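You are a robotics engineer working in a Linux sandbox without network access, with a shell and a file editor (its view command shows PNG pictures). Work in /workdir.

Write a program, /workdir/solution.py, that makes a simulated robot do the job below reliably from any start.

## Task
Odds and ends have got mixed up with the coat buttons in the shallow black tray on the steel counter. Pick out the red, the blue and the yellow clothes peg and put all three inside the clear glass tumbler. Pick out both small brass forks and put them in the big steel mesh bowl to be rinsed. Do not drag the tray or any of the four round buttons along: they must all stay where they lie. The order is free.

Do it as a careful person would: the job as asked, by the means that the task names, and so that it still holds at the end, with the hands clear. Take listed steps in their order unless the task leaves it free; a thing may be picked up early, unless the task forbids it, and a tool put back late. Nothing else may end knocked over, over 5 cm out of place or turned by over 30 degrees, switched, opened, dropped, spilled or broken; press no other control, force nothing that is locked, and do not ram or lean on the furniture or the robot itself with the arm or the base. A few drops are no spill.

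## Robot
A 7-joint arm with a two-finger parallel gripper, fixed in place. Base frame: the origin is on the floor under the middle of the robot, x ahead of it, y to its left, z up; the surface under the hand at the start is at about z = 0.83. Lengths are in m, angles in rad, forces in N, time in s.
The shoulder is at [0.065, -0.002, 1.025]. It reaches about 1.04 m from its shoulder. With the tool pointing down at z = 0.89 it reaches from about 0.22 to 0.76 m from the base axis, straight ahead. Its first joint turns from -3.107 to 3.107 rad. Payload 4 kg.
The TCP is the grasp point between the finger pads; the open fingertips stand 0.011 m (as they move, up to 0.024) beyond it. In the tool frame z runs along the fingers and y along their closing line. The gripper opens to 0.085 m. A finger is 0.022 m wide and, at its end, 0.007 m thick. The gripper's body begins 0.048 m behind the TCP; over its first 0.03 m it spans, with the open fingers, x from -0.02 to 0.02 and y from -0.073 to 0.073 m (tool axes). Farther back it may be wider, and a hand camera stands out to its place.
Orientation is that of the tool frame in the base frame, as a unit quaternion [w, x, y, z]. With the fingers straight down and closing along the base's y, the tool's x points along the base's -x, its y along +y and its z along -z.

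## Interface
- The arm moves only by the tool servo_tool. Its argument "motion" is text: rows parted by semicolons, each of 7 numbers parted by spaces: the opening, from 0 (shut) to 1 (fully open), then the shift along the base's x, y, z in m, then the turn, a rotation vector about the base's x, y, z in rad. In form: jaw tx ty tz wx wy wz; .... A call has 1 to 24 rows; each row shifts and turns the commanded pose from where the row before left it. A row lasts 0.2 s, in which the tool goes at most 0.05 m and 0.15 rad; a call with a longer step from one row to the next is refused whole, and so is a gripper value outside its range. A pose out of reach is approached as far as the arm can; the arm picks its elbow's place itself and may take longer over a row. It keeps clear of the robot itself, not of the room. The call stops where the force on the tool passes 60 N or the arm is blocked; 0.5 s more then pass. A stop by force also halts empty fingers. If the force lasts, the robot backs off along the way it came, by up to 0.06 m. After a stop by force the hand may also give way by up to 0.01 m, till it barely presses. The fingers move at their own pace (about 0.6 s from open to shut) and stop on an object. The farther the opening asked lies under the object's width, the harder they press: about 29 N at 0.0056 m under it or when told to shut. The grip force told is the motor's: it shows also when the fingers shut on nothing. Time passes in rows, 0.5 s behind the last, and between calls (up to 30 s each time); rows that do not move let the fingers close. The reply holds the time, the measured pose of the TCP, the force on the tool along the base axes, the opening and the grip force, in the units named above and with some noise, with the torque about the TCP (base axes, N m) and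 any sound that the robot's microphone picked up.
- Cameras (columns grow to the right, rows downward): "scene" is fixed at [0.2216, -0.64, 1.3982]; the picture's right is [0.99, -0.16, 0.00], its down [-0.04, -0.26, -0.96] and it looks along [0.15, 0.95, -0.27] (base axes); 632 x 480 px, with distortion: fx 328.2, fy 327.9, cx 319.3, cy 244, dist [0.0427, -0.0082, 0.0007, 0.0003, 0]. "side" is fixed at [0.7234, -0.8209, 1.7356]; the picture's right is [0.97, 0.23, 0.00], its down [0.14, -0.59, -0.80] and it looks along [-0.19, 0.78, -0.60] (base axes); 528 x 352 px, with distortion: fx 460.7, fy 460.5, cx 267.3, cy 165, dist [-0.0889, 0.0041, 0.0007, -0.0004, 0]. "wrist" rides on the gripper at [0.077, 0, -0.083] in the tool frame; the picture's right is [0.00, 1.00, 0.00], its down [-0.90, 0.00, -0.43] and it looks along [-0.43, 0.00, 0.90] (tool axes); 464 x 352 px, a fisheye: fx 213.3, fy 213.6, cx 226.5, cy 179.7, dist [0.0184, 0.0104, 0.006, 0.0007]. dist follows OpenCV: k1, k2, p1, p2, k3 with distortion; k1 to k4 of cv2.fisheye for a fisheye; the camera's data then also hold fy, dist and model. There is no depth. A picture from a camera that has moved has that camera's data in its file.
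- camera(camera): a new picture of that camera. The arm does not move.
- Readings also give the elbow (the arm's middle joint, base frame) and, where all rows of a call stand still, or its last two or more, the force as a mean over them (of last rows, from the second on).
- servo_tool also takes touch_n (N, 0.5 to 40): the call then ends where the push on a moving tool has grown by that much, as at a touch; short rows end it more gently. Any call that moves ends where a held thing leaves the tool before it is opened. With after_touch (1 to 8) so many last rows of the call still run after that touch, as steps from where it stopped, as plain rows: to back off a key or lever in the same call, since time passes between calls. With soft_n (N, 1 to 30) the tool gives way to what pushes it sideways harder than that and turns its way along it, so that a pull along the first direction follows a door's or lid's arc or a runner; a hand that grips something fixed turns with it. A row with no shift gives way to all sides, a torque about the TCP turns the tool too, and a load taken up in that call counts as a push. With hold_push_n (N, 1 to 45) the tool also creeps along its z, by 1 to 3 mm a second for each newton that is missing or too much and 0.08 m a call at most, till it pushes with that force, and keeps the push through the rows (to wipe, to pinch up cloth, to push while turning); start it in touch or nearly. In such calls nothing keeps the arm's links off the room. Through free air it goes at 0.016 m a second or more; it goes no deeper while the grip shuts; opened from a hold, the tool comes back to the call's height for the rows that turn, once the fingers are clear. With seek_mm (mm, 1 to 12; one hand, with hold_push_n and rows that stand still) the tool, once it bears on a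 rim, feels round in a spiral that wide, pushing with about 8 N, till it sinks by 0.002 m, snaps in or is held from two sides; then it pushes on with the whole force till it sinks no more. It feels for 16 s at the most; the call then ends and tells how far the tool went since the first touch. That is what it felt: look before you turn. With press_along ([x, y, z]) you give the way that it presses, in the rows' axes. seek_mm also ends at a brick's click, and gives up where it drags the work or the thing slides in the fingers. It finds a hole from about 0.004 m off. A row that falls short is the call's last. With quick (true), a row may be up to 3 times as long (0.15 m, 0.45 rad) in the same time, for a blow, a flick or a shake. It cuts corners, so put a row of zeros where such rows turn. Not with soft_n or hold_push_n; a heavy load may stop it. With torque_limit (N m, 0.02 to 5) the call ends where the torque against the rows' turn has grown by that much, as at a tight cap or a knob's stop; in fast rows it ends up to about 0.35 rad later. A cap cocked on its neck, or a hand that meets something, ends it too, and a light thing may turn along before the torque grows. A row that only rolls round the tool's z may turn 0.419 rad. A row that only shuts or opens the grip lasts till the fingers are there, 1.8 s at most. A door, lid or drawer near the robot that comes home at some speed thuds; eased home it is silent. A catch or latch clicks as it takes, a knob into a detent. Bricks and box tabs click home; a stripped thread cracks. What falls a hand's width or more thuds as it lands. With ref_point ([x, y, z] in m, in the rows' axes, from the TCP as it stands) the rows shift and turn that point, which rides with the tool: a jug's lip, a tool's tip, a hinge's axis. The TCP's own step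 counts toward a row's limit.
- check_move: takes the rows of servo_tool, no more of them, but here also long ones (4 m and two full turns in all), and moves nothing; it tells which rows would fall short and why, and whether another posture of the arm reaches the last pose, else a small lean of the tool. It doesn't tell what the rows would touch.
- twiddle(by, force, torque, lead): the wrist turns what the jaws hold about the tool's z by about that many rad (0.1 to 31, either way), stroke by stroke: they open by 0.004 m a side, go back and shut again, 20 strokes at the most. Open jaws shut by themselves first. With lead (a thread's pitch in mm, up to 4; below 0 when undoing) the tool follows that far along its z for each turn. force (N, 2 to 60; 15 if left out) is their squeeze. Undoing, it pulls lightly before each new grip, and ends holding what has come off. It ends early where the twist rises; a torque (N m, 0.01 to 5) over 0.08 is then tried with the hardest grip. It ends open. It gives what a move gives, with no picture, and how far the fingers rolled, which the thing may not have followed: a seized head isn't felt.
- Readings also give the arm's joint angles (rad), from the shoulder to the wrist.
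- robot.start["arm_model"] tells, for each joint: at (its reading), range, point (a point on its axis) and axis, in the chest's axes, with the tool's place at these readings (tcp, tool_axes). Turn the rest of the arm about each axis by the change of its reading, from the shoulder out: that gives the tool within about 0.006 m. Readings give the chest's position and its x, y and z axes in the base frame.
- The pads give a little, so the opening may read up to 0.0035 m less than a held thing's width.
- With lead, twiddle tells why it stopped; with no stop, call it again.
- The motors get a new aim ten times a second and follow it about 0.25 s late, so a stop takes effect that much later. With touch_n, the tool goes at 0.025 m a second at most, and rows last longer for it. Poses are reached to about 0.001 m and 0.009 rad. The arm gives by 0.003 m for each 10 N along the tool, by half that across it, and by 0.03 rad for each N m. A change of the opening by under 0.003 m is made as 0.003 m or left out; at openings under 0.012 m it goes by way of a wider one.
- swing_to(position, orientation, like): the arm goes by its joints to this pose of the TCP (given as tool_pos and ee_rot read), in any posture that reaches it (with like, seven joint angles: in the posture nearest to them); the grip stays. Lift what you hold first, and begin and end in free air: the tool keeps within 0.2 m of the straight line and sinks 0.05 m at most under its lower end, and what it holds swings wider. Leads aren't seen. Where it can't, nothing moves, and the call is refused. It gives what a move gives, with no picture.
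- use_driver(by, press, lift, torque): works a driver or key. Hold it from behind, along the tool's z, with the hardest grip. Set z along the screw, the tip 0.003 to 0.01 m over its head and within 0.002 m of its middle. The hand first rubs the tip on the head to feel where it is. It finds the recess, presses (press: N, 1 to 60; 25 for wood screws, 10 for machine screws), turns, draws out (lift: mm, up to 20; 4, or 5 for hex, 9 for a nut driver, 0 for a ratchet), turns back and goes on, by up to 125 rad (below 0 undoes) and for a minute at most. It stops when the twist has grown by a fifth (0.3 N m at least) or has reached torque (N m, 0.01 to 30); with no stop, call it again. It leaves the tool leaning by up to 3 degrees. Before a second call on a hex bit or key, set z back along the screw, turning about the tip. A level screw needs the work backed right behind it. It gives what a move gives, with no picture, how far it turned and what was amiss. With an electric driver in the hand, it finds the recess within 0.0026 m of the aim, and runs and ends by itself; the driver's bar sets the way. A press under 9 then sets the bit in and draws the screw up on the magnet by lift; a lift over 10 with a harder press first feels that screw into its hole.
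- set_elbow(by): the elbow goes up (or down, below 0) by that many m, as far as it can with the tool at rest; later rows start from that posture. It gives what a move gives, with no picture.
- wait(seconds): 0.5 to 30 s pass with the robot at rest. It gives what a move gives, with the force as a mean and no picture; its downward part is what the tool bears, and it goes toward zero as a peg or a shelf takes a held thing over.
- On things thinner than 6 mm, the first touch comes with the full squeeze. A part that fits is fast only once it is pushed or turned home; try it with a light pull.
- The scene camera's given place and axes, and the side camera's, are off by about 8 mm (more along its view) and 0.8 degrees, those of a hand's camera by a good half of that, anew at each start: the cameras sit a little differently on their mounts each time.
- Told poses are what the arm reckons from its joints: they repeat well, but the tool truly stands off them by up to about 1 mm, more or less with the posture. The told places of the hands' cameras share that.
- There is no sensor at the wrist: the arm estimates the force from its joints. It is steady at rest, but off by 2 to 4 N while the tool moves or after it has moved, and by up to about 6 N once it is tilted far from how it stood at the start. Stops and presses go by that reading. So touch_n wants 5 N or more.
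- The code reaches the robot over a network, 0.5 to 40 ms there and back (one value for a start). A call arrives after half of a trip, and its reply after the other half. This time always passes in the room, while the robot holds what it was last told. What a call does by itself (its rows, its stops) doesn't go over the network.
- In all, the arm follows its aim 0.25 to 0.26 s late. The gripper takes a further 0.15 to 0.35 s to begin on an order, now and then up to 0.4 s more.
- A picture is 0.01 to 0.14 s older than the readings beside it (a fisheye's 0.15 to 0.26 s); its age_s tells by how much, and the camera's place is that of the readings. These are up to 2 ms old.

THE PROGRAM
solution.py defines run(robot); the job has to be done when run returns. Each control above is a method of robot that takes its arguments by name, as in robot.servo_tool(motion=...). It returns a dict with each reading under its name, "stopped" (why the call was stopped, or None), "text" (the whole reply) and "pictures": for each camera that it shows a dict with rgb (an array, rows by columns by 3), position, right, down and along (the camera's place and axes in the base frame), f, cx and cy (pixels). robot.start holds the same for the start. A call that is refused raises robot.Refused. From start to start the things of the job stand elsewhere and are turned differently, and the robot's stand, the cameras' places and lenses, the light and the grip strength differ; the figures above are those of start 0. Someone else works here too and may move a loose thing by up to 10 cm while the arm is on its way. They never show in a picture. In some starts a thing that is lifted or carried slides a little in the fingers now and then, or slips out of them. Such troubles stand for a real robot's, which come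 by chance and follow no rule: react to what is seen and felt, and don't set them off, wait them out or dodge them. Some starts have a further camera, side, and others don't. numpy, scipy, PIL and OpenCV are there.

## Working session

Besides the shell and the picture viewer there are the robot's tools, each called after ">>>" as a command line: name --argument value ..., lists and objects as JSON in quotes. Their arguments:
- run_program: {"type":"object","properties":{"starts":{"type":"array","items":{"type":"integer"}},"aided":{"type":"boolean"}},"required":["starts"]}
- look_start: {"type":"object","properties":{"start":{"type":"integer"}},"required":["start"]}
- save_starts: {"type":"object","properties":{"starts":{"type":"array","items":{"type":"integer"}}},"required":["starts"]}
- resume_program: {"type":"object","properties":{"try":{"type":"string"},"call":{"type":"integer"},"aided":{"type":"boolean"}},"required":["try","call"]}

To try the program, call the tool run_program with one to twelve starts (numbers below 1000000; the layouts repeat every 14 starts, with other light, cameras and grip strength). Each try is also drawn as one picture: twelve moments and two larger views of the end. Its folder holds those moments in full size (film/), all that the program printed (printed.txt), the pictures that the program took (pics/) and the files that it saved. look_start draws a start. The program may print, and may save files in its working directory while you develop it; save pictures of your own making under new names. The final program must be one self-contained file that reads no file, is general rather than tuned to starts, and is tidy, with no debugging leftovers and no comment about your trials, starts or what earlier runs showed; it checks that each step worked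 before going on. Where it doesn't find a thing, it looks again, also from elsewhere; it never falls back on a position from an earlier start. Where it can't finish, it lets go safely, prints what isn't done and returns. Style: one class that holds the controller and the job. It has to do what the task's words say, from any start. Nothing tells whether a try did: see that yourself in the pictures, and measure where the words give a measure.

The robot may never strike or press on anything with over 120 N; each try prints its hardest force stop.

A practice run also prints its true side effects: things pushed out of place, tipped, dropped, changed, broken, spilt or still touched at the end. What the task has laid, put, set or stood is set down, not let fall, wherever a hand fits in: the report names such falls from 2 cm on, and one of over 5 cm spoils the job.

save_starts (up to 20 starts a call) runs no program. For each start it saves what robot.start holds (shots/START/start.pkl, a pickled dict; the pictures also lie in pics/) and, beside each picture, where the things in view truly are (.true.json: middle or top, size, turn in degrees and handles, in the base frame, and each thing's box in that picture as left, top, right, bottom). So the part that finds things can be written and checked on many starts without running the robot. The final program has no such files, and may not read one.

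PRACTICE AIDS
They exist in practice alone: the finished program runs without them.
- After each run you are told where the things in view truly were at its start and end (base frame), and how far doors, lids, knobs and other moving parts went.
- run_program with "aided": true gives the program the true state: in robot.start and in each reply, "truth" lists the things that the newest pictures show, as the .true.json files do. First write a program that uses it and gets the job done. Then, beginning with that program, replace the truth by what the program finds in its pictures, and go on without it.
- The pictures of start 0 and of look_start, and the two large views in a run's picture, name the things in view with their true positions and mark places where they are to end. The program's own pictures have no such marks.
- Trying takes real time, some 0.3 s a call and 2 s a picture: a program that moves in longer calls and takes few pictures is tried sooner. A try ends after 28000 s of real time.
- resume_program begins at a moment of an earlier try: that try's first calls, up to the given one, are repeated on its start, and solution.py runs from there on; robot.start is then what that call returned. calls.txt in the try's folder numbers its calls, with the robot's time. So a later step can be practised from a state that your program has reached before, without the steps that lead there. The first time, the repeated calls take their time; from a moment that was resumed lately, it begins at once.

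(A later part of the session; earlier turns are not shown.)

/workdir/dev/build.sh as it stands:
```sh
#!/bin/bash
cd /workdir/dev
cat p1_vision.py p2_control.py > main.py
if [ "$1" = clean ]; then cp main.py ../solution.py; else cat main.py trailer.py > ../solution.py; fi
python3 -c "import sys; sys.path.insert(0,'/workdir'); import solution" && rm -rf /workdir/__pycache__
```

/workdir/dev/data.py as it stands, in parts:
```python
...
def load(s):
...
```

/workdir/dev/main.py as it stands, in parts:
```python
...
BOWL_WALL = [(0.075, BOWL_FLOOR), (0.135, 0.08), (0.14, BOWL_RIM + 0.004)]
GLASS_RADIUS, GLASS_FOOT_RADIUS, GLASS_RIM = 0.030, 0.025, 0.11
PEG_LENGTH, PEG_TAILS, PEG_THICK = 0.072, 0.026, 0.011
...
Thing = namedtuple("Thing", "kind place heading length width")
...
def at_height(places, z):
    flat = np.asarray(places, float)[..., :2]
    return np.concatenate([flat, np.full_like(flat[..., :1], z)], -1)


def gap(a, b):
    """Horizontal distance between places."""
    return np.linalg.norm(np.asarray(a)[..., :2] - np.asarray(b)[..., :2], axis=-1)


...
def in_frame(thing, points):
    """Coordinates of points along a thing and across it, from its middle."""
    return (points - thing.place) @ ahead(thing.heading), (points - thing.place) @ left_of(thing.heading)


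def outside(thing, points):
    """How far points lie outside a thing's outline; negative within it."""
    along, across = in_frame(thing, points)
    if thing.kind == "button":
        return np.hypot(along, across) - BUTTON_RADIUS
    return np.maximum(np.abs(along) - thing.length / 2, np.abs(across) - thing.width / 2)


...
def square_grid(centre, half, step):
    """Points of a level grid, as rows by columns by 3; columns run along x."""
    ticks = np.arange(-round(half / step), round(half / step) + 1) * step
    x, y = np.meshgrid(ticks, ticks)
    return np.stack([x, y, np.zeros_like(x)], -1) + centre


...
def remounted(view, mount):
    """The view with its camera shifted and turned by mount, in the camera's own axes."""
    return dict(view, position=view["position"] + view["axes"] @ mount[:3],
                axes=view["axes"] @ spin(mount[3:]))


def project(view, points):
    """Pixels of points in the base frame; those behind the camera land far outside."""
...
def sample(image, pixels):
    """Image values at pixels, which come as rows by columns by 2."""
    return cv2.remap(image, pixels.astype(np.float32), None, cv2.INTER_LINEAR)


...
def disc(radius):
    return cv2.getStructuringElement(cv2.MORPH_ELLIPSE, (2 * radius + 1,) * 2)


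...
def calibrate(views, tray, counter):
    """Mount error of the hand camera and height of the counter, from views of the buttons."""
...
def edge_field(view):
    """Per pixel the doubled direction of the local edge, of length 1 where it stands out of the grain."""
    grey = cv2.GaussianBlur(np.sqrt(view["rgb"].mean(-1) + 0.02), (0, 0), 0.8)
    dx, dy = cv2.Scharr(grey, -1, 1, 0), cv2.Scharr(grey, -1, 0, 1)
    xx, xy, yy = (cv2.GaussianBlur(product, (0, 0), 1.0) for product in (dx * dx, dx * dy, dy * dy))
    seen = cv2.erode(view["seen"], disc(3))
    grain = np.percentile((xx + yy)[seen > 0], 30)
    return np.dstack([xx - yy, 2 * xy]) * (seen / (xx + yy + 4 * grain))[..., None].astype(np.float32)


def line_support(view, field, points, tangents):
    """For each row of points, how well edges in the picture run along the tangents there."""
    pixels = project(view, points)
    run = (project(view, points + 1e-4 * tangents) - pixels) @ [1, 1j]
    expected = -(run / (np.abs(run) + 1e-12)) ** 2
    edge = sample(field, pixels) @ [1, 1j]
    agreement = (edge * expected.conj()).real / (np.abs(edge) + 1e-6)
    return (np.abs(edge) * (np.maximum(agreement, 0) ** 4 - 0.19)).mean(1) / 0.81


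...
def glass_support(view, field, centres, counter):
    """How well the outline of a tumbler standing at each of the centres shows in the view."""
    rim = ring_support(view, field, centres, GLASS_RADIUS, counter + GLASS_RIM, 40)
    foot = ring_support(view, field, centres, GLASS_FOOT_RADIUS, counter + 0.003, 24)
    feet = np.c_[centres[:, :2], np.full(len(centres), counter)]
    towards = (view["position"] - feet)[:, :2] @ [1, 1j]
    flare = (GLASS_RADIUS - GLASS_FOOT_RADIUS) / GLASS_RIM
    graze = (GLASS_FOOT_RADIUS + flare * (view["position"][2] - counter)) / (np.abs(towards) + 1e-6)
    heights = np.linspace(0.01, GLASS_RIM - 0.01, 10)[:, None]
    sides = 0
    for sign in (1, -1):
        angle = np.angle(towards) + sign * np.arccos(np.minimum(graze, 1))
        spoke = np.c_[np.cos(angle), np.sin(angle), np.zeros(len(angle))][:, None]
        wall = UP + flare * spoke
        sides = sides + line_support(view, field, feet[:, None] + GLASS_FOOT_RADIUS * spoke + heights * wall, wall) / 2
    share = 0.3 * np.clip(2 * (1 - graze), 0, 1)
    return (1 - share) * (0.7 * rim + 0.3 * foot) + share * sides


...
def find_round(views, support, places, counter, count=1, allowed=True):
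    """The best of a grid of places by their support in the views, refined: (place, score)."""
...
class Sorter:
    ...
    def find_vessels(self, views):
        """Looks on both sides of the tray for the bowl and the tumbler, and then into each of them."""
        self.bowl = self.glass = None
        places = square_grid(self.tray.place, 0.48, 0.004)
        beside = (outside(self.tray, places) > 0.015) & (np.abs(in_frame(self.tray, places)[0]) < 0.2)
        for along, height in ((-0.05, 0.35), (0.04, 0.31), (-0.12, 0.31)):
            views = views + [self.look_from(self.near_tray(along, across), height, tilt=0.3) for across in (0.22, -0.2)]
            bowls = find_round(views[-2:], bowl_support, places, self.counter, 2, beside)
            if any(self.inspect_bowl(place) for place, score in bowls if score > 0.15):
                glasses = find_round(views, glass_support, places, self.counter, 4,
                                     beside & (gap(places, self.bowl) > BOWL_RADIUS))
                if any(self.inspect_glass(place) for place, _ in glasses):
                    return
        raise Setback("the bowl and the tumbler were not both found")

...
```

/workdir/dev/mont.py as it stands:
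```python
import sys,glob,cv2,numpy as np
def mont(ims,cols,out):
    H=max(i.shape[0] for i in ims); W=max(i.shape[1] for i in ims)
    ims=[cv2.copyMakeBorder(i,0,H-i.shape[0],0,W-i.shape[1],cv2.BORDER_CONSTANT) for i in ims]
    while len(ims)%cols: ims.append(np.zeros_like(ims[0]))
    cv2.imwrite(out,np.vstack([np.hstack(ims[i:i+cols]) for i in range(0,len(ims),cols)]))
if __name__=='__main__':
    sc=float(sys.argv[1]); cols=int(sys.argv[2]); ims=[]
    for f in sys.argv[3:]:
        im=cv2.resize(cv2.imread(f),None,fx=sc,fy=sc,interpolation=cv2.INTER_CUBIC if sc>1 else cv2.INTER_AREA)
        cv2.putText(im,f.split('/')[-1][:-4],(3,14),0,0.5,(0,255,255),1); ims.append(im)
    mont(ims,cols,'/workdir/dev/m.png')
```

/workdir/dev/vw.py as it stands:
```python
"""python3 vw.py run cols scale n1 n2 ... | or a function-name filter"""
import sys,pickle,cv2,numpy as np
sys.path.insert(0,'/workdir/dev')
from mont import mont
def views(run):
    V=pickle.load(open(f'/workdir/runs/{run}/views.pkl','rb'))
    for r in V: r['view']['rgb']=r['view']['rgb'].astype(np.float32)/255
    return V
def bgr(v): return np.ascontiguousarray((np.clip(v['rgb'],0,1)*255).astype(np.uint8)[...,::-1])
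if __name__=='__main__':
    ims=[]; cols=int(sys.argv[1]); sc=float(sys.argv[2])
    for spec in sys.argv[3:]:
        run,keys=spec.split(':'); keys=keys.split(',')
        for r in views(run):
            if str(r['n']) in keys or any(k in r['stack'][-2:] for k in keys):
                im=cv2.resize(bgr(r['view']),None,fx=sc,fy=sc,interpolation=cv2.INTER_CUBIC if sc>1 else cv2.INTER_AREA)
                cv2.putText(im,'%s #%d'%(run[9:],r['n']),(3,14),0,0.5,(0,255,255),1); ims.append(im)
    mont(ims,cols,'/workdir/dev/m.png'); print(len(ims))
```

View /workdir/dev/m.png

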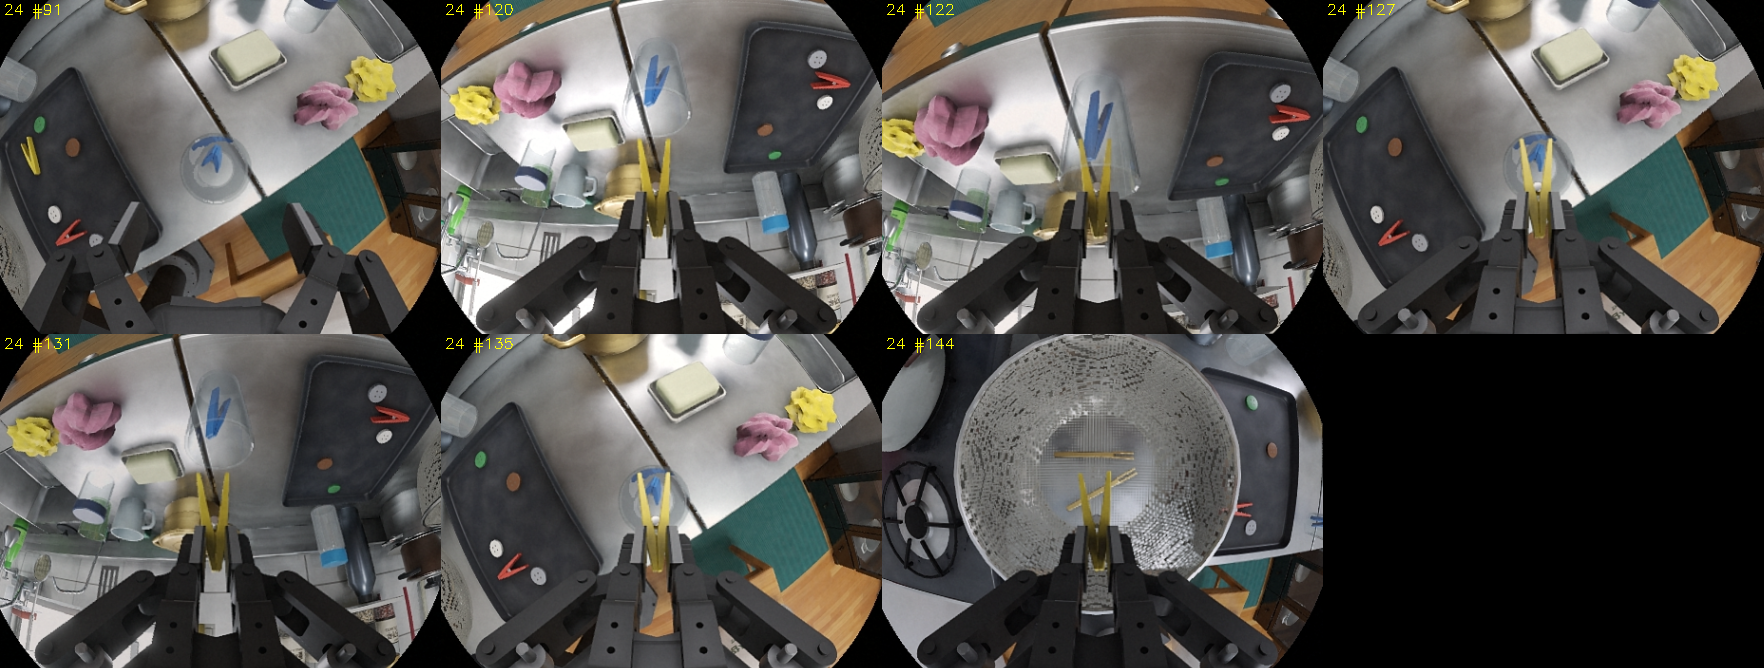

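View /workdir/runs/013_start24/film.png

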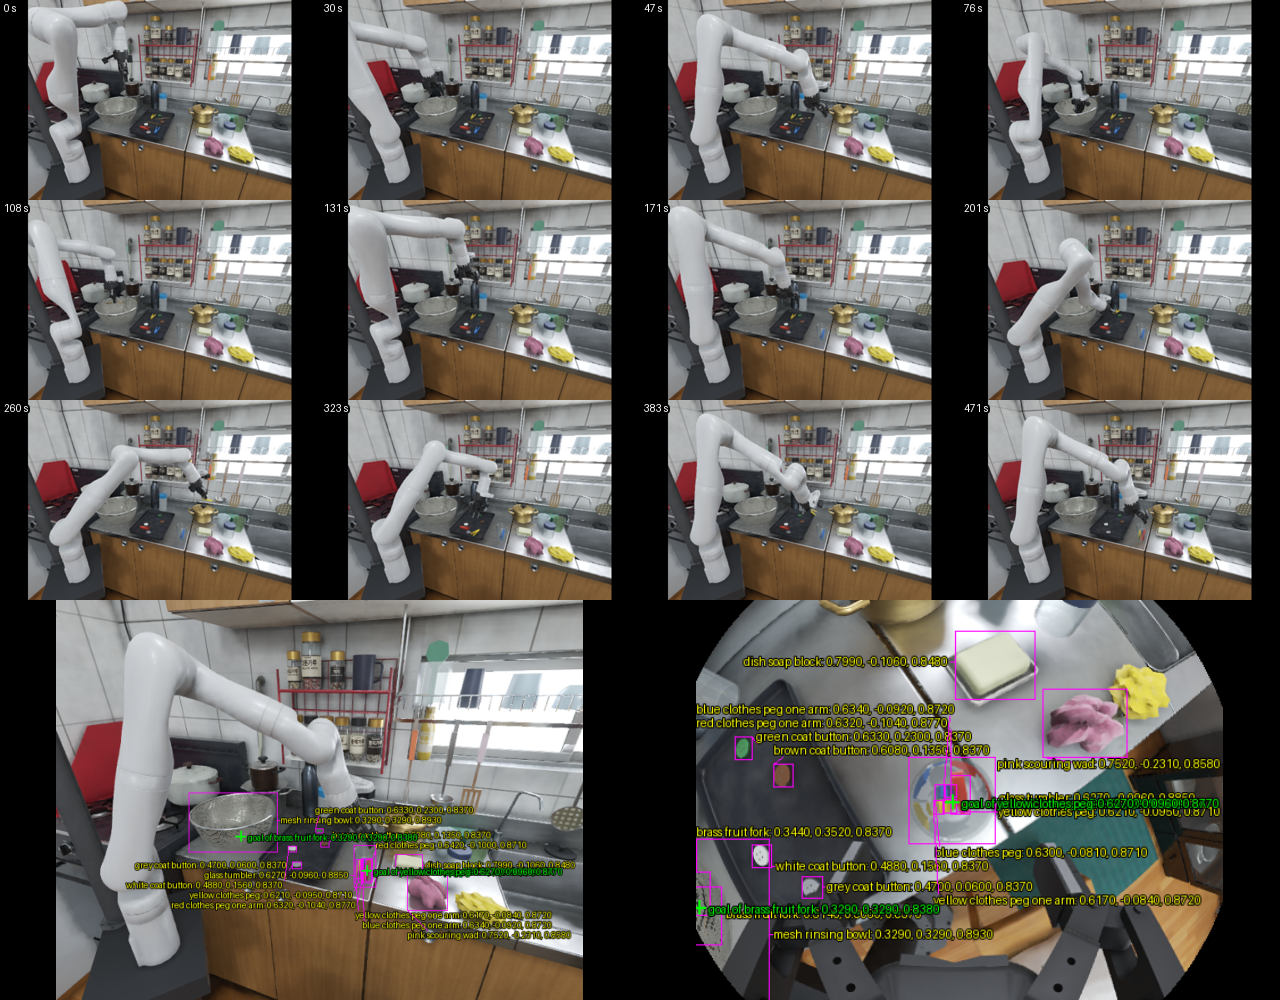

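```bash
cd /workdir && sed -n '444,502p;574,600p' runs/013_start24/debug.txt | grep -v find_things | cut -c1-200
```

```text
> glass_peg  yellow([0.5125 0.0374 0.8398] -161 L68 W21)
  #188 check (row 15: joint 6, 7 at its end (1 is at the shoulder); short by 0.005 
  > pick  yellow([0.5125 0.0374 0.8398] -161 L68 W21) nose_grasps
    > hover_over  yellow([0.5125 0.0374 0.8398] -161 L68 W21) nose_grasps
      > approach  (P([0.5408 0.0470 0.8605] -161 42)) 0.0500 yellow([0.5125 0.0374 0.8398] -161 L68 W21)
        #190 check (row 15: joint 6, 7 at its end (1 is at the shoulder); short by 0.005 
        #192 servo24 t323.4 [0.5271, 0.0666, 0.9594] F[-0.1, 0.6, 0.0] w0.0284 g0 q[0.2, 0.7, 0.2, 1.2, -0.1, 1.6, -1.5] stops so far: 1
        #193 servo16 t327.6 [0.5412, 0.0472, 0.9115] F[0.9, -0.9, -0.9] w0.0284 g0 q[0.2, 1.1, 0.1, 0.7, 0.1, 2.0, -2.9] stops so far: 1
      < P([0.5408 0.0470 0.8605] -161 42)
      #194 look
    < (yellow([0.5133 0.0357 0.8398] -158 L73 W25), P([0.5411 0.0467 0.8605] -158 42))
    > lower  P([0.5411 0.0467 0.8615] -158 42)
      #195 servo9 t331.2 [0.5411, 0.0468, 0.8616] F[1.2, -2.4, 0.7] w0.0284 g0 q[0.2, 1.2, 0.1, 0.7, 0.1, 2.0, -2.9] stops so far: 1
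    < 0.0001
    #196 servo1 t332.4 [0.541, 0.0469, 0.8615] F[0.4, -0.8, 0.0] w0.0145 g23 q[0.2, 1.2, 0.1, 0.7, 0.1, 2.0, -2.9] stops so far: 1
    #197 servo5 t333.9 [0.5411, 0.0472, 0.9095] F[0.9, -1.9, -0.1] w0.0145 g23 q[0.2, 1.1, 0.1, 0.7, 0.1, 2.1, -2.9] stops so far: 1
  > enter_glass 
    > approach  (P([0.6150 -0.1039 0.9738] -144 -42) ..16) 0.0650
      #198 check (row 1: joint 6 at its end (1 is at the shoulder); short by 0.013 m an
      #199 check (row 1: joint 6 at its end (1 is at the shoulder); short by 0.013 m an
      #200 check (row 1: joint 6 at its end (1 is at the shoulder); short by 0.013 m an
      #201 check (row 1: joint 6 at its end (1 is at the shoulder); short by 0.013 m an
      #202 check (row 1: joint 6 at its end (1 is at the shoulder); short by 0.031 m an
      #203 check (row 1: joint 6 at its end (1 is at the shoulder); short by 0.031 m an
      #204 check (row 1: joint 6 at its end (1 is at the shoulder); short by 0.03 m and
      #205 check (row 1: joint 6 at its end (1 is at the shoulder); short by 0.03 m and
      #206 check (row 1: joint 6 at its end (1 is at the shoulder); short by 0.03 m and
      #207 check (row 1: joint 6 at its end (1 is at the shoulder); short by 0.013 m an
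      #208 check (row 1: joint 6 at its end (1 is at the shoulder); short by 0.013 m an
      #209 check (row 1: joint 6 at its end (1 is at the shoulder); short by 0.048 m an
      #210 check (row 1: joint 6 at its end (1 is at the shoulder); short by 0.03 m and
      #211 check (row 1: joint 6 at its end (1 is at the shoulder); short by 0.013 m an
      #212 check (row 1: joint 6 at its end (1 is at the shoulder); short by 0.013 m an
      #213 check (row 1: joint 6 at its end (1 is at the shoulder); short by 0.048 m an
      > swing_over  [0.5480 0.1445 0.8303]
        #214 servo18 t335.1 [0.5415, 0.0471, 0.9145] F[1.6, -1.1, -1.4] w0.0145 g23 q[0.2, 1.1, 0.1, 0.7, 0.1, 2.1, -2.9] out of reach, approached as far as the arm can: row 1 (row 1: joint 6 at its e
      ! swing_over: Setback('the move fell short')
    ! approach: Setback('the move fell short')
  ! enter_glass: Setback('the move fell short')
! glass_peg: Setback('the move fell short')
> let_go 
  > lay_in_tray 
    > approach  (P([0.5268 0.0384 0.8610] 45 42) ..63) 0.0500
      #215 check (row 9: joint 6, 7 at its end (1 is at the shoulder); short by 0.001 m
      #217 servo24 t341.0 [0.5326, 0.043, 0.9199] F[-0.2, 0.3, -0.7] w0.0136 g23 q[-0.5, 0.6, -0.7, 1.7, 0.1, 0.9, -0.7] stops so far: 1
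      #218 servo16 t344.7 [0.5269, 0.0402, 0.911] F[-0.9, 0.8, 0.5] w0.0133 g22 q[-1.1, 0.8, -1.2, 2.1, 0.5, 0.2, 0.5] stops so far: 1
    < P([0.5268 0.0384 0.8610] 45 42)
    > set_down  P([0.5268 0.0384 0.8610] 45 42)
      > lower  P([0.5268 0.0384 0.8610] 45 42) 0.0100
        #219 servo17 t348.5 [0.5272, 0.0387, 0.863] F[-2.1, 0.5, 1.1] w0.0133 g22 q[-1.0, 0.8, -1.0, 2.2, 0.6, 0.0, 0.6] stops so far: 1 stopped in row 10: TOUCH
      < 0.0020
      #220 servo2 t349.4 [0.5284, 0.0382, 0.864] F[-2.0, 0.0, 0.3] w0.0133 g23 q[-1.0, 0.8, -1.0, 2.2, 0.6, 0.0, 0.6] stops so far: 1
      > release 
        #221 servo1 t350.5 [0.5273, 0.0386, 0.8637] F[-1.1, -0.2, 1.2] w0.0275 g0 q[-1.0, 0.8, -1.0, 2.2, 0.6, 0.0, 0.6] stops so far: 1
        #222 servo5 t352.0 [0.5273, 0.0379, 0.9147] F[-2.1, 0.4, 0.1] w0.0275 g0 q[-1.1, 0.8, -1.2, 2.1, 0.5, 0.2, 0.5] stops so far: 1
  > release 
    #223 servo1 t352.7 [0.5272, 0.0381, 0.9144] F[-2.1, 0.3, 0.1] w0.0275 g0 q[-1.1, 0.8, -1.2, 2.1, 0.5, 0.2, 0.5] stops so far: 1
    #224 servo5 t354.3 [0.5276, 0.0382, 0.9647] F[-1.6, 1.0, 0.5] w0.0275 g0 q[-1.2, 0.7, -1.4, 2.1, 0.4, 0.4, 0.5] stops so far: 1
> glass_peg  red([0.4623 0.1170 0.8398] -45 L72 W25)
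  > pick  red([0.4623 0.1170 0.8398] -45 L72 W25) upright_grasps
    > hover_over  red([0.4623 0.1170 0.8398] -45 L72 W25) upright_grasps
      > approach  (P([0.4497 0.1298 0.8593] -45 0) ..6) 0.0500 red([0.4623 0.1170 0.8398] -45 L72 W25)
        #255 servo20 t411.0 [0.4497, 0.1305, 0.9102] F[-1.0, -1.4, 0.5] w0.0284 g0 q[0.7, 0.4, 0.5, 1.9, -0.3, 0.9, -0.8] stops so far: 1
      < P([0.4497 0.1298 0.8593] -45 0)
      #256 look
    < (red([0.4620 0.1174 0.8398] -45 L76 W25), P([0.4493 0.1302 0.8593] -45 0))
    > lower  P([0.4493 0.1302 0.8593] -45 0) 0.0100
      #257 servo17 t415.6 [0.4503, 0.1303, 0.8575] F[-0.1, -0.8, 0.8] w0.0284 g0 q[0.6, 0.5, 0.5, 1.9, -0.3, 0.8, -0.8] stops so far: 1 stopped in row 14: TOUCH
    < -0.0018
    #258 servo2 t416.6 [0.4496, 0.1301, 0.8589] F[0.9, 0.0, -0.6] w0.0284 g0 q[0.7, 0.5, 0.5, 1.9, -0.3, 0.8, -0.8] stops so far: 1
    #259 servo1 t417.7 [0.4496, 0.1301, 0.8589] F[0.9, -0.1, -0.6] w0.0000 g17 q[0.7, 0.5, 0.5, 1.9, -0.3, 0.8, -0.8] stops so far: 1
  ! pick: Setback('the fingers did not get hold of it')
! glass_peg: Setback('the fingers did not get hold of it')
> let_go 
  > release 
    #260 servo1 t419.0 [0.4496, 0.1301, 0.8589] F[0.9, -0.1, -0.6] w0.0281 g0 q[0.7, 0.5, 0.5, 1.9, -0.3, 0.8, -0.8] stops so far: 1
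    #261 servo5 t420.5 [0.4493, 0.1298, 0.9088] F[-0.9, 0.8, -1.5] w0.0281 g0 q[0.7, 0.4, 0.5, 1.9, -0.2, 0.9, -0.9] stops so far: 1
> inspect_tray  0.0000
  > approach  (P([0.5021 0.0989 1.0425] 45 25) ..18)
    #263 servo20 t425.9 [0.5024, 0.0981, 1.043] F[-1.2, 0.0, -0.6] w0.0853 g0 q[0.2, 0.1, 0.2, 1.8, -0.4, 0.9, 1.0] stops so far: 1
  < P([0.5021 0.0989 1.0425] 45 25)
     T red clothes peg [0.514, 0.094, 0.839] yaw -20.0 tilt 0
  #264 look
  fit_tray  -> (tray([0.5480 0.1445 0.8303] 45 L320 W240), 0.6021)
```

```bash
cd /workdir && cat > dev/t_glass.py <<'E'
import sys,glob; sys.path.insert(0,'/workdir/dev')
from vw import *
import main as M
from main import *
D=[]
for run in ['011_start16','011_start17','011_start18','011_start19','013_start24']:
    g=None
    for r in views(run):
        T=[t for t in r['truth'] if 'tumbler' in t['name']]
        if T: g=np.array(T[0]['centre'])
        st=r['stack']
        if 'inspect_glass' in st: kind='top'
        elif r['held'] and st[-1] in('glass_peg','enter_glass'): kind='hover' if r['frame'][0][2]>1.01 else 'rel'
        else: continue
        v=r['view']
        if r['held']:
            place,axes=r['frame']; ends=r['held'][1]
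            pts=np.array([e*[1,0,1]+[a,b,c] for e,w in zip(ends,(0.006,0.015)) for a in(-.005,.005) for b in (-w,w) for c in (-.004,.004)])
            cv2.fillConvexPoly(v['seen'],cv2.convexHull(project(v,pts@axes.T+place).astype(np.int32)),0)
        D.append((run[9:]+'#%d'%r['n'],kind,v,g,r['counter']))
pickle.dump(D,open('/workdir/dev/glass.pkl','wb'))
ims=[]
for name,kind,v,g,c in D:
    if kind=='top': continue
    p=project(v,at_height(g,0.89)).astype(int); 
    im=np.ascontiguousarray(cv2.resize(bgr(v)[max(p[1]-95,0):max(p[1]-95,0)+200,p[0]-75:p[0]+75],None,fx=1.5,fy=1.5,interpolation=cv2.INTER_CUBIC))
    cv2.putText(im,name,(3,14),0,0.5,(0,255,255),1)
    if name[:2] in('24','18'): ims.append(im)
mont(ims,8,'/workdir/dev/m.png'); print(len(D))
E
python3 dev/t_glass.py
```

```text
58
```

View /workdir/dev/m.png

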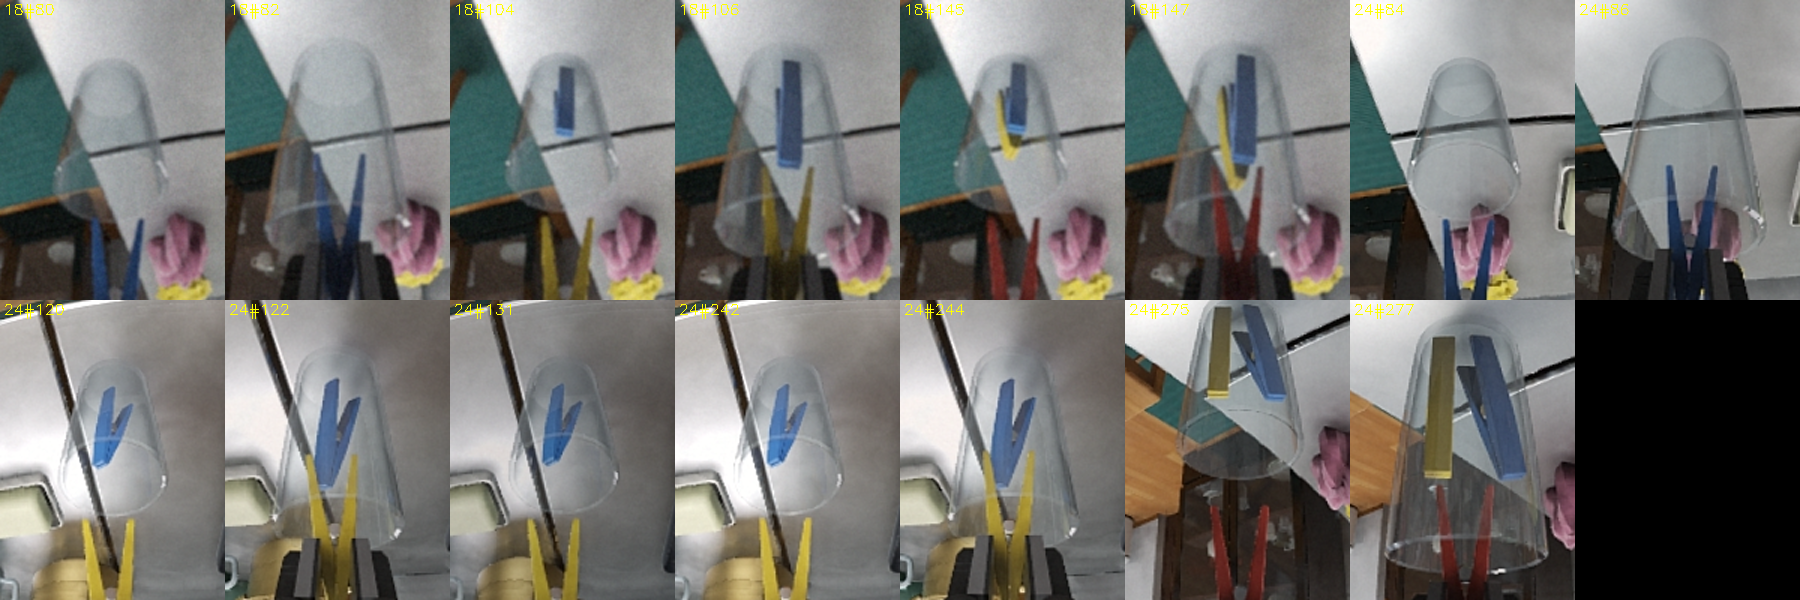

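```bash
cd /workdir && cat > dev/t_glass2.py <<'E'
import sys,pickle; sys.path.insert(0,'/workdir/dev')
import main as M
from main import *
D=pickle.load(open('/workdir/dev/glass.pkl','rb'))
def field(view,s1=0.8,s2=1.0,pc=30,k=4):
    grey = cv2.GaussianBlur(np.sqrt(view["rgb"].mean(-1) + 0.02), (0, 0), s1)
    dx, dy = cv2.Scharr(grey, -1, 1, 0), cv2.Scharr(grey, -1, 0, 1)
    xx, xy, yy = (cv2.GaussianBlur(product, (0, 0), s2) for product in (dx * dx, dx * dy, dy * dy))
    seen = cv2.erode(view["seen"], disc(3))
    grain = np.percentile((xx + yy)[seen > 0], pc)
    return np.dstack([xx - yy, 2 * xy]) * (seen / (xx + yy + k * grain))[..., None].astype(np.float32)
def evaluate(name,fa={},pw=4,**const):
    old={k:getattr(M,k) for k in const}
    for k,v in const.items(): setattr(M,k,v)
    base=np.mean(np.maximum(np.cos(np.linspace(0,2*np.pi,1000)),0)**pw)
    def ls(view, field, points, tangents):
        pixels = project(view, points)
        run = (project(view, points + 1e-4 * tangents) - pixels) @ [1, 1j]
        expected = -(run / (np.abs(run) + 1e-12)) ** 2
        edge = sample(field, pixels) @ [1, 1j]
        agreement = (edge * expected.conj()).real / (np.abs(edge) + 1e-6)
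        return (np.abs(edge) * (np.maximum(agreement, 0) ** pw - base)).mean(1) / (1-base)
    M.line_support=ls
    R={}
    for nm,kind,v,g,c in D:
        f=field(v,**fa)
        near=square_grid(g,0.008,0.001).reshape(-1,3); s=glass_support(v,f,near,c)
        far=square_grid(g,0.1,0.004).reshape(-1,3); far=far[(gap(far,g)>0.025)&(gap(far,g)<0.1)]
        sf=glass_support(v,f,far,c)
        R.setdefault(kind,[]).append((s.max(),np.percentile(sf,98),sf.max(),gap(near[s.argmax()],g)))
    print('%-22s'%name,' | '.join('%s true min %.2f mean %.2f f98 %.2f fmax %.2f/%.2f minratio %.2f err %.1f'%(k,np.min(a[:,0]),a[:,0].mean(),a[:,1].mean(),a[:,2].mean(),a[:,2].max(),(a[:,0]/a[:,2]).min(),a[:,3].mean()*1e3) for k,a in ((k,np.array(R[k])) for k in ('hover','rel'))),'top %.2f %.2f'%(np.min(np.array(R['top'])[:,0]),np.max(np.array(R['top'])[:,2])))
    for k,v in old.items(): setattr(M,k,v)
if __name__=='__main__':
    evaluate('base')
    evaluate('k1',dict(k=1)); evaluate('pc10k2',dict(pc=10,k=2)); evaluate('s1.2',dict(s1=1.2,k=2)); evaluate('s2=.6',dict(s2=0.6,k=2)); evaluate('s2=1.6',dict(s2=1.6,k=2))
    evaluate('pw16',dict(k=1),pw=16); evaluate('pw32',dict(k=1,s2=1.3),pw=32)
    for r in (0.029,0.031): evaluate('R%.3f'%r,dict(k=1),GLASS_RADIUS=r)
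    for r in (0.024,0.026): evaluate('F%.3f'%r,dict(k=1),GLASS_FOOT_RADIUS=r)
    for r in (0.108,0.112): evaluate('H%.3f'%r,dict(k=1),GLASS_RIM=r)
E
python3 dev/t_glass2.py
```

```text
base                   hover true min 0.23 mean 0.32 f98 0.09 fmax 0.17/0.21 minratio 1.16 err 3.0 | rel true min 0.19 mean 0.29 f98 0.10 fmax 0.16/0.20 minratio 1.02 err 4.2 top 0.16 0.20
k1                     hover true min 0.30 mean 0.38 f98 0.10 fmax 0.20/0.24 minratio 1.39 err 2.9 | rel true min 0.23 mean 0.33 f98 0.11 fmax 0.19/0.22 minratio 1.08 err 3.7 top 0.21 0.21
pc10k2                 hover true min 0.31 mean 0.39 f98 0.11 fmax 0.20/0.25 minratio 1.44 err 2.8 | rel true min 0.24 mean 0.34 f98 0.12 fmax 0.19/0.23 minratio 1.09 err 3.7 top 0.21 0.22
s1.2                   hover true min 0.23 mean 0.34 f98 0.10 fmax 0.18/0.22 minratio 1.22 err 3.1 | rel true min 0.21 mean 0.31 f98 0.11 fmax 0.18/0.22 minratio 1.04 err 3.8 top 0.15 0.21
s2=.6                  hover true min 0.28 mean 0.36 f98 0.09 fmax 0.18/0.23 minratio 1.27 err 3.1 | rel true min 0.22 mean 0.31 f98 0.10 fmax 0.17/0.21 minratio 1.12 err 4.3 top 0.19 0.21
s2=1.6                 hover true min 0.24 mean 0.33 f98 0.10 fmax 0.18/0.22 minratio 1.21 err 2.4 | rel true min 0.20 mean 0.31 f98 0.11 fmax 0.17/0.20 minratio 1.02 err 3.4 top 0.17 0.20
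pw16                   hover true min 0.22 mean 0.29 f98 0.07 fmax 0.13/0.16 minratio 1.58 err 2.7 | rel true min 0.18 mean 0.26 f98 0.08 fmax 0.13/0.16 minratio 1.30 err 3.9 top 0.16 0.17
pw32                   hover true min 0.19 mean 0.25 f98 0.06 fmax 0.11/0.13 minratio 1.70 err 2.4 | rel true min 0.14 mean 0.23 f98 0.07 fmax 0.11/0.14 minratio 1.43 err 3.6 top 0.15 0.14
R0.029                 hover true min 0.30 mean 0.37 f98 0.11 fmax 0.20/0.24 minratio 1.47 err 2.7 | rel true min 0.23 mean 0.33 f98 0.12 fmax 0.19/0.23 minratio 1.08 err 3.6 top 0.21 0.23
R0.031                 hover true min 0.31 mean 0.38 f98 0.10 fmax 0.19/0.23 minratio 1.42 err 2.6 | rel true min 0.22 mean 0.34 f98 0.11 fmax 0.18/0.20 minratio 1.20 err 3.3 top 0.20 0.21
F0.024                 hover true min 0.30 mean 0.37 f98 0.10 fmax 0.19/0.24 minratio 1.38 err 2.9 | rel true min 0.23 mean 0.32 f98 0.11 fmax 0.19/0.22 minratio 1.12 err 4.0 top 0.21 0.21
F0.026                 hover true min 0.29 mean 0.38 f98 0.11 fmax 0.20/0.24 minratio 1.39 err 2.5 | rel true min 0.22 mean 0.34 f98 0.12 fmax 0.19/0.22 minratio 1.02 err 3.4 top 0.21 0.22
H0.108                 hover true min 0.29 mean 0.37 f98 0.11 fmax 0.20/0.24 minratio 1.39 err 3.0 | rel true min 0.24 mean 0.32 f98 0.11 fmax 0.19/0.22 minratio 1.13 err 6.0 top 0.21 0.22
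H0.112                 hover true min 0.31 mean 0.38 f98 0.10 fmax 0.19/0.23 minratio 1.45 err 3.3 | rel true min 0.23 mean 0.34 f98 0.12 fmax 0.19/0.23 minratio 1.17 err 4.1 top 0.20 0.22
```

```bash
cd /workdir && cat > dev/t_glass3.py <<'E'
from t_glass2 import *
import t_glass2 as T, inspect
src=inspect.getsource(M.glass_support)
def variant(share,rimw):
    d={}; exec(src.replace('share = 0.3 *','share = %f *'%share).replace('0.7 * rim + 0.3 * foot','%f * rim + %f * foot'%(rimw,1-rimw)).replace(', 10)[:, None]',', 20)[:, None]').replace('RIM, 40','RIM, 60'),M.__dict__,d); T.glass_support=d['glass_support']
C=dict(GLASS_RADIUS=0.031,GLASS_FOOT_RADIUS=0.0255)
for share,rimw in ((0.3,0.7),(0.45,0.7),(0.3,0.55),(0.2,0.6)):
    variant(share,rimw); evaluate('%.2f %.2f'%(share,rimw),dict(k=1,s2=1.3),pw=24,**C)
variant(0.3,0.65)
evaluate('k0.3',dict(k=0.3,s2=1.3),pw=24,**C); evaluate('s1 .6',dict(k=1,s1=0.6,s2=1.3),pw=24,**C); evaluate('s2 1.8',dict(k=0.5,s1=0.7,s2=1.8),pw=32,**C);evaluate('pw64',dict(k=0.5,s1=0.7,s2=1.3),pw=64,**C)
E
cd dev && python3 t_glass3.py
```

```text
0.30 0.70              hover true min 0.20 mean 0.26 f98 0.06 fmax 0.11/0.16 minratio 1.57 err 2.2 | rel true min 0.15 mean 0.24 f98 0.07 fmax 0.11/0.15 minratio 1.37 err 3.1 top 0.14 0.14
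0.45 0.70              hover true min 0.24 mean 0.32 f98 0.08 fmax 0.15/0.21 minratio 1.33 err 2.5 | rel true min 0.21 mean 0.30 f98 0.10 fmax 0.15/0.20 minratio 1.47 err 3.4 top 0.14 0.19
0.30 0.55              hover true min 0.19 mean 0.26 f98 0.06 fmax 0.11/0.16 minratio 1.57 err 2.0 | rel true min 0.15 mean 0.24 f98 0.07 fmax 0.11/0.13 minratio 1.41 err 3.0 top 0.11 0.15
0.20 0.60              hover true min 0.17 mean 0.22 f98 0.05 fmax 0.09/0.12 minratio 1.72 err 1.9 | rel true min 0.12 mean 0.20 f98 0.06 fmax 0.10/0.15 minratio 1.20 err 3.2 top 0.12 0.12
k0.3                   hover true min 0.21 mean 0.28 f98 0.07 fmax 0.12/0.17 minratio 1.53 err 2.1 | rel true min 0.16 mean 0.25 f98 0.08 fmax 0.12/0.15 minratio 1.43 err 3.2 top 0.14 0.15
s1 .6                  hover true min 0.20 mean 0.27 f98 0.06 fmax 0.11/0.15 minratio 1.64 err 2.1 | rel true min 0.15 mean 0.24 f98 0.07 fmax 0.11/0.14 minratio 1.47 err 3.3 top 0.14 0.14
s2 1.8                 hover true min 0.18 mean 0.25 f98 0.06 fmax 0.11/0.14 minratio 1.58 err 2.3 | rel true min 0.14 mean 0.23 f98 0.07 fmax 0.11/0.14 minratio 1.45 err 3.0 top 0.14 0.13
pw64                   hover true min 0.16 mean 0.21 f98 0.04 fmax 0.09/0.13 minratio 1.60 err 2.3 | rel true min 0.13 mean 0.20 f98 0.05 fmax 0.09/0.11 minratio 1.65 err 3.5 top 0.12 0.12
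```

```bash
cd /workdir/dev && python3 - <<'E'
import numpy as np
print(np.mean(np.maximum(np.cos(np.linspace(0,2*np.pi,10000)),0)**32))
s=open('p1_vision.py').read()
def rep(a,b):
    global s
    assert s.count(a)==1,(a,s.count(a))
    s=s.replace(a,b)
rep('+ 0.02), (0, 0), 0.8)','+ 0.02), (0, 0), 0.7)')
rep('cv2.GaussianBlur(product, (0, 0), 1.0) for product in','cv2.GaussianBlur(term, (0, 0), 1.3) for term in')
rep('(xx + yy + 4 * grain)','(xx + yy + 0.5 * grain)')
rep('** 4 - 0.19)).mean(1) / 0.81','** 32 - 0.07)).mean(1)')
rep('GLASS_RADIUS, GLASS_FOOT_RADIUS, GLASS_RIM = 0.030, 0.025, 0.11','GLASS_RADIUS, GLASS_FOOT_RADIUS, GLASS_RIM = 0.0305, 0.0255, 0.11')
rep('GLASS_RIM - 0.01, 10)','GLASS_RIM - 0.01, 16)')
rep('counter + GLASS_RIM, 40)','counter + GLASS_RIM, 56)')
open('p1_vision.py','w').write(s)
E
./build.sh; cat > t_round.py <<'E'
import sys,time; sys.path.insert(0,'/workdir/dev')
from vw import *
from main import *
for run in sys.argv[1:]:
    V=views(run); tray=Thing(*V[5]['tray']); c=V[5]['counter']
    T=lambda nm:[np.array(t['centre']) for r in V for t in r['truth'] if nm in t['name']][0]
    g,b=T('tumbler'),T('mesh')
    m0,_=calibrate([r['view'] for r in V[1:5]],Thing(*V[1]['tray']),0.83)
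    vs=[remounted(r['view'],m0) for r in V[1:5]]+[r['view'] for r in V[5:7]]
    places=square_grid(tray.place,0.48,0.004); al,ac=in_frame(tray,places)
    ok=(outside(tray,places)>0.015)&(np.abs(al)<0.2)
    f=lambda F,t:' '.join('%.2f%s'%(s,'*' if gap(p,t)<0.01 else '') for p,s in F)
    t0=time.time()
    out=[run[9:],'bowl',f(find_round(vs[-2:],bowl_support,places,c,2,ok),b),'glass6',f(find_round(vs,glass_support,places,c,3,ok&(gap(places,b)>0.15)),g),'t%.0f'%(time.time()-t0)]
    out+=['glass2',f(find_round(vs[-2:],glass_support,places,c,3,ok&(gap(places,b)>0.15)),g)]
    R={}
    for r in V:
        st=r['stack']
        if 'inspect_glass' in st: k,sup,t=('toph' if r['held'] else 'top'),glass_support,g
        elif 'inspect_bowl' in st: k,sup,t='btop',bowl_support,b
        elif r['held'] and st[-1] in('glass_peg','enter_glass'): k,sup,t=('hov' if r['frame'][0][2]>1.01 else 'rel'),glass_support,g
        elif r['held'] and st[-1]=='bowl_fork': k,sup,t='bhov',bowl_support,b
        else: continue
        P=square_grid(t,0.12,0.003)
        F=find_round([r['view']],sup,P,c,1,gap(P,t)<0.01)[0]; G=find_round([r['view']],sup,P,c,1,(gap(P,t)>0.025)&(gap(P,t)<0.12))[0]
        R.setdefault(k,[]).append((F[1],G[1]))
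    print(*out,'\n    ',' | '.join('%s %.2f-%.2f f%.2f r%.1f'%(k,*np.percentile(np.array(a)[:,0],[0,100]),np.array(a)[:,1].max(),min(x/y for x,y in a)) for k,a in R.items()))
E
python3 t_round.py 011_start16 011_start17 011_start18 011_start19 013_start24
```

```text
0.07006796954900493
16 bowl 0.33* 0.08 glass6 0.08* 0.07 0.07 t3 glass2 0.20 0.13* 0.10 
     top 0.28-0.39 f0.21 r1.5 | bhov 0.27-0.35 f0.21 r1.3 | btop 0.36-0.40 f0.22 r1.8 | hov 0.24-0.25 f0.14 r1.7 | rel 0.16-0.21 f0.13 r1.2
17 bowl 0.39* 0.07 glass6 0.12* 0.07 0.07 t2 glass2 0.22* 0.20 0.11 
     top 0.34-0.47 f0.11 r3.1 | bhov 0.34-0.36 f0.16 r2.2 | btop 0.54-0.56 f0.18 r3.0 | hov 0.25-0.27 f0.12 r2.3 | rel 0.20-0.23 f0.12 r1.9
18 bowl 0.38* 0.07 glass6 0.09* 0.07 0.06 t2 glass2 0.20* 0.18 0.11 
     top 0.25-0.31 f0.14 r2.0 | bhov 0.34-0.38 f0.21 r1.8 | btop 0.47-0.48 f0.11 r4.5 | hov 0.21-0.24 f0.13 r1.8 | rel 0.17-0.18 f0.10 r1.7
19 bowl 0.40* 0.08 glass6 0.13* 0.07 0.06 t2 glass2 0.21 0.21* 0.11 
     top 0.36-0.48 f0.14 r2.7 | bhov 0.35-0.36 f0.15 r2.3 | btop 0.49-0.50 f0.20 r2.5 | hov 0.26-0.31 f0.13 r2.2 | rel 0.26-0.27 f0.13 r2.0
24 bowl 0.39* 0.07 glass6 0.12* 0.07 0.06 t2 glass2 0.20* 0.20 0.12 
     btop 0.46-0.63 f0.21 r3.0 | top 0.35-0.44 f0.14 r3.0 | bhov 0.38-0.38 f0.18 r2.0 | hov 0.24-0.30 f0.17 r1.4 | rel 0.15-0.32 f0.22 r1.2 | toph 0.19-0.23 f0.09 r2.2
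```

```bash
cd /workdir/dev && cat > t_round2.py <<'E'
import sys,time; sys.path.insert(0,'/workdir/dev')
from vw import *
from main import *
for run in sys.argv[1:]:
    V=views(run); tray=Thing(*V[5]['tray']); c=V[5]['counter']
    T=lambda nm:[np.array(t['centre']) for r in V for t in r['truth'] if nm in t['name']][0]
    g,b=T('tumbler'),T('mesh')
    m0,_=calibrate([r['view'] for r in V[1:5]],Thing(*V[1]['tray']),0.83)
    vs=[remounted(r['view'],m0) for r in V[1:5]]+[r['view'] for r in V[5:7]]
    places=square_grid(tray.place,0.48,0.004); al,ac=in_frame(tray,places)
    ok=(outside(tray,places)>0.015)&(np.abs(al)<0.2)&(gap(places,b)>0.15)
    def desc(p): return '(%.2f %.2f)['%in_frame(tray,p)+' '.join('%.0f'%(100*glass_support(v,edge_field(v),square_grid(p,0.002,0.001).reshape(-1,3),c).max()) for v in vs)+']'
    print(run[9:],'true',desc(g))
    print('   6:',*[desc(p) for p,s in find_round(vs,glass_support,places,c,3,ok&(gap(places,g)>0.025))])
    print('   1:',*[desc(p) for p,s in find_round(vs[-1:],glass_support,places,c,3,ok&(gap(places,g)>0.025))])
E
python3 t_round2.py 011_start16 011_start17 011_start18 011_start19 013_start24
```

```text
16 true (0.02 -0.20)[14 7 7 1 3 20]
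   6: (0.20 0.07)[10 12 12 2 0 9] (0.12 -0.44)[2 0 0 0 0 39] (-0.01 -0.34)[9 0 1 0 1 15]
   1: (0.12 -0.44)[2 0 0 0 0 39] (0.02 -0.46)[2 0 0 0 0 19] (-0.01 -0.34)[8 0 2 0 1 17]
17 true (-0.13 -0.22)[12 7 0 10 9 34]
   6: (0.12 -0.44)[1 0 0 0 0 40] (0.20 0.07)[9 15 11 3 0 8] (-0.01 -0.33)[9 0 1 0 1 18]
   1: (0.12 -0.44)[1 0 0 0 0 40] (0.02 -0.47)[3 0 0 0 0 22] (-0.02 -0.33)[8 0 1 0 2 19]
18 true (-0.15 -0.20)[6 8 0 5 11 30]
   6: (0.20 0.07)[11 13 11 3 -0 9] (0.11 -0.44)[1 0 0 0 0 36] (-0.01 -0.33)[10 0 1 0 2 17]
   1: (0.11 -0.44)[1 0 0 0 0 36] (0.02 -0.47)[3 0 0 0 0 22] (-0.02 -0.33)[5 0 1 1 1 17]
19 true (-0.12 -0.19)[10 15 0 12 13 31]
   6: (0.11 -0.44)[1 0 0 0 0 43] (0.20 0.07)[8 13 10 1 1 9] (-0.11 -0.17)[5 4 0 9 10 5]
   1: (0.11 -0.44)[1 0 0 0 0 43] (0.02 -0.47)[4 0 0 0 0 22] (-0.02 -0.33)[2 0 1 0 2 19]
24 true (-0.11 -0.23)[15 10 0 9 14 28]
   6: (0.12 -0.44)[2 0 0 0 0 39] (0.20 0.07)[8 13 11 2 1 6] (-0.01 -0.33)[10 0 1 0 1 19]
   1: (0.12 -0.44)[2 0 0 0 0 39] (0.02 -0.47)[5 0 0 0 0 24] (-0.02 -0.33)[8 0 1 0 1 21]
```

```bash
cd /workdir/dev && cat > t_round3.py <<'E'
import sys,time; sys.path.insert(0,'/workdir/dev')
from vw import *
import main as M
from main import *
D=[]
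for run in ['011_start16','011_start17','011_start18','011_start19','013_start24']:
    V=views(run); tray=Thing(*V[5]['tray']); c=V[5]['counter']
    T=lambda nm:[np.array(t['centre']) for r in V for t in r['truth'] if nm in t['name']][0]
    g,b=T('tumbler'),T('mesh')
    m0,_=calibrate([r['view'] for r in V[1:5]],Thing(*V[1]['tray']),0.83)
    vs=[remounted(r['view'],m0) for r in V[1:5]]+[r['view'] for r in V[5:7]]
    P=square_grid(tray.place,0.37,0.003).reshape(-1,3); al,ac=in_frame(tray,P)
    P=P[(outside(tray,P)>0.015)&(al<0.15)&(al>-0.2)&(gap(P,b)>0.15)&(gap(P,g)>0.025)]
    D.append(('sur',vs,g,P,c)); D.append(('side',vs[-1:],g,P,c))
    for r in V:
        st=r['stack']
        if 'inspect_glass' in st and not r['held']: k='top'
        elif r['held'] and st[-1] in('glass_peg','enter_glass'): k='hov' if r['frame'][0][2]>1.01 else 'rel'
        else: continue
        P=square_grid(g,0.16,0.003).reshape(-1,3); P=P[(gap(P,g)>0.025)&(gap(P,g)<(0.16 if k=='top' else 0.11))&(outside(tray,P)>0.015)]
        D.append((k,[r['view']],g,P,c))
def make(pw,seg,ex,wf,ws):
    base=np.mean(np.maximum(np.cos(np.linspace(0,2*np.pi,1000)),0)**pw)
    def ls(view, field, points, tangents):
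        pixels = project(view, points)
        run = (project(view, points + 1e-4 * tangents) - pixels) @ [1, 1j]
        expected = -(run / (np.abs(run) + 1e-12)) ** 2
        edge = sample(field, pixels) @ [1, 1j]
        agreement = (edge * expected.conj()).real / (np.abs(edge) + 1e-6)
        s=(np.abs(edge) * (np.maximum(agreement, 0) ** pw - base))
        s=s.reshape(len(s),-1,seg).mean(2)
        return (np.maximum(s,0)**ex).mean(1)
    M.line_support=ls
    import inspect
    d={}; exec(SRC.replace('share = 0.3 *','share = %f *'%ws).replace('0.7 * rim + 0.3 * foot','%f * rim + %f * foot'%(1-wf,wf)),M.__dict__,d)
    return lambda *a:np.maximum(d['glass_support'](*a),0)
import inspect; SRC=inspect.getsource(M.glass_support)
F=[[edge_field(v) for v in vs] for k,vs,g,P,c in D]
for args in eval(sys.argv[1]):
    sup=make(*args); R={}
    for (k,vs,g,P,c),fs in zip(D,F):
        sc=lambda Q:np.mean([sup(v,f,Q,c) for v,f in zip(vs,fs)],0).max()
        R.setdefault(k,[]).append((sc(square_grid(g,0.007,0.001).reshape(-1,3)),sc(P)))
    print(args,' | '.join('%s %.2f f%.2f r%.2f/%.2f'%(k,a[:,0].min(),a[:,1].max(),(a[:,0]/a[:,1]).min(),np.median(a[:,0]/a[:,1])) for k,a in ((k,np.array(R[k])) for k in R)),flush=True)
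E
python3 t_round3.py "[(32,8,1,.3,.3),(32,8,.5,.3,.3),(12,8,1,.3,.3),(12,8,.5,.3,.3),(32,8,1,.3,.2),(32,8,1,.15,.3),(32,8,1,.45,.3)]"
```

```text
(32, 8, 1, 0.3, 0.3) sur 0.09 f0.05 r1.81/2.13 | side 0.26 f0.23 r1.25/1.49 | top 0.25 f0.20 r1.45/2.75 | hov 0.21 f0.15 r1.64/2.23 | rel 0.16 f0.21 r1.18/1.81
(32, 8, 0.5, 0.3, 0.3) sur 0.17 f0.10 r1.65/2.06 | side 0.46 f0.43 r1.15/1.24 | top 0.48 f0.33 r1.58/2.28 | hov 0.40 f0.32 r1.29/1.83 | rel 0.31 f0.37 r1.21/1.52
(12, 8, 1, 0.3, 0.3) sur 0.11 f0.07 r1.77/2.18 | side 0.33 f0.31 r1.25/1.45 | top 0.34 f0.24 r1.58/2.71 | hov 0.25 f0.18 r1.59/2.03 | rel 0.19 f0.24 r1.09/1.80
(12, 8, 0.5, 0.3, 0.3) sur 0.19 f0.13 r1.53/1.87 | side 0.53 f0.50 r1.16/1.27 | top 0.57 f0.38 r1.58/2.13 | hov 0.44 f0.34 r1.34/1.73 | rel 0.34 f0.37 r1.14/1.49
(32, 8, 1, 0.3, 0.2) sur 0.08 f0.05 r1.74/2.02 | side 0.26 f0.22 r1.28/1.56 | top 0.25 f0.18 r1.67/3.18 | hov 0.18 f0.12 r1.58/2.27 | rel 0.13 f0.22 r0.95/1.64
(32, 8, 1, 0.15, 0.3) sur 0.08 f0.05 r1.81/2.02 | side 0.26 f0.26 r1.09/1.28 | top 0.24 f0.21 r1.48/2.81 | hov 0.21 f0.15 r1.55/2.09 | rel 0.15 f0.25 r0.98/1.81
(32, 8, 1, 0.45, 0.3) sur 0.09 f0.06 r1.75/2.15 | side 0.27 f0.21 r1.48/1.70 | top 0.25 f0.20 r1.40/2.66 | hov 0.21 f0.14 r1.60/2.30 | rel 0.16 f0.18 r1.37/1.80
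```

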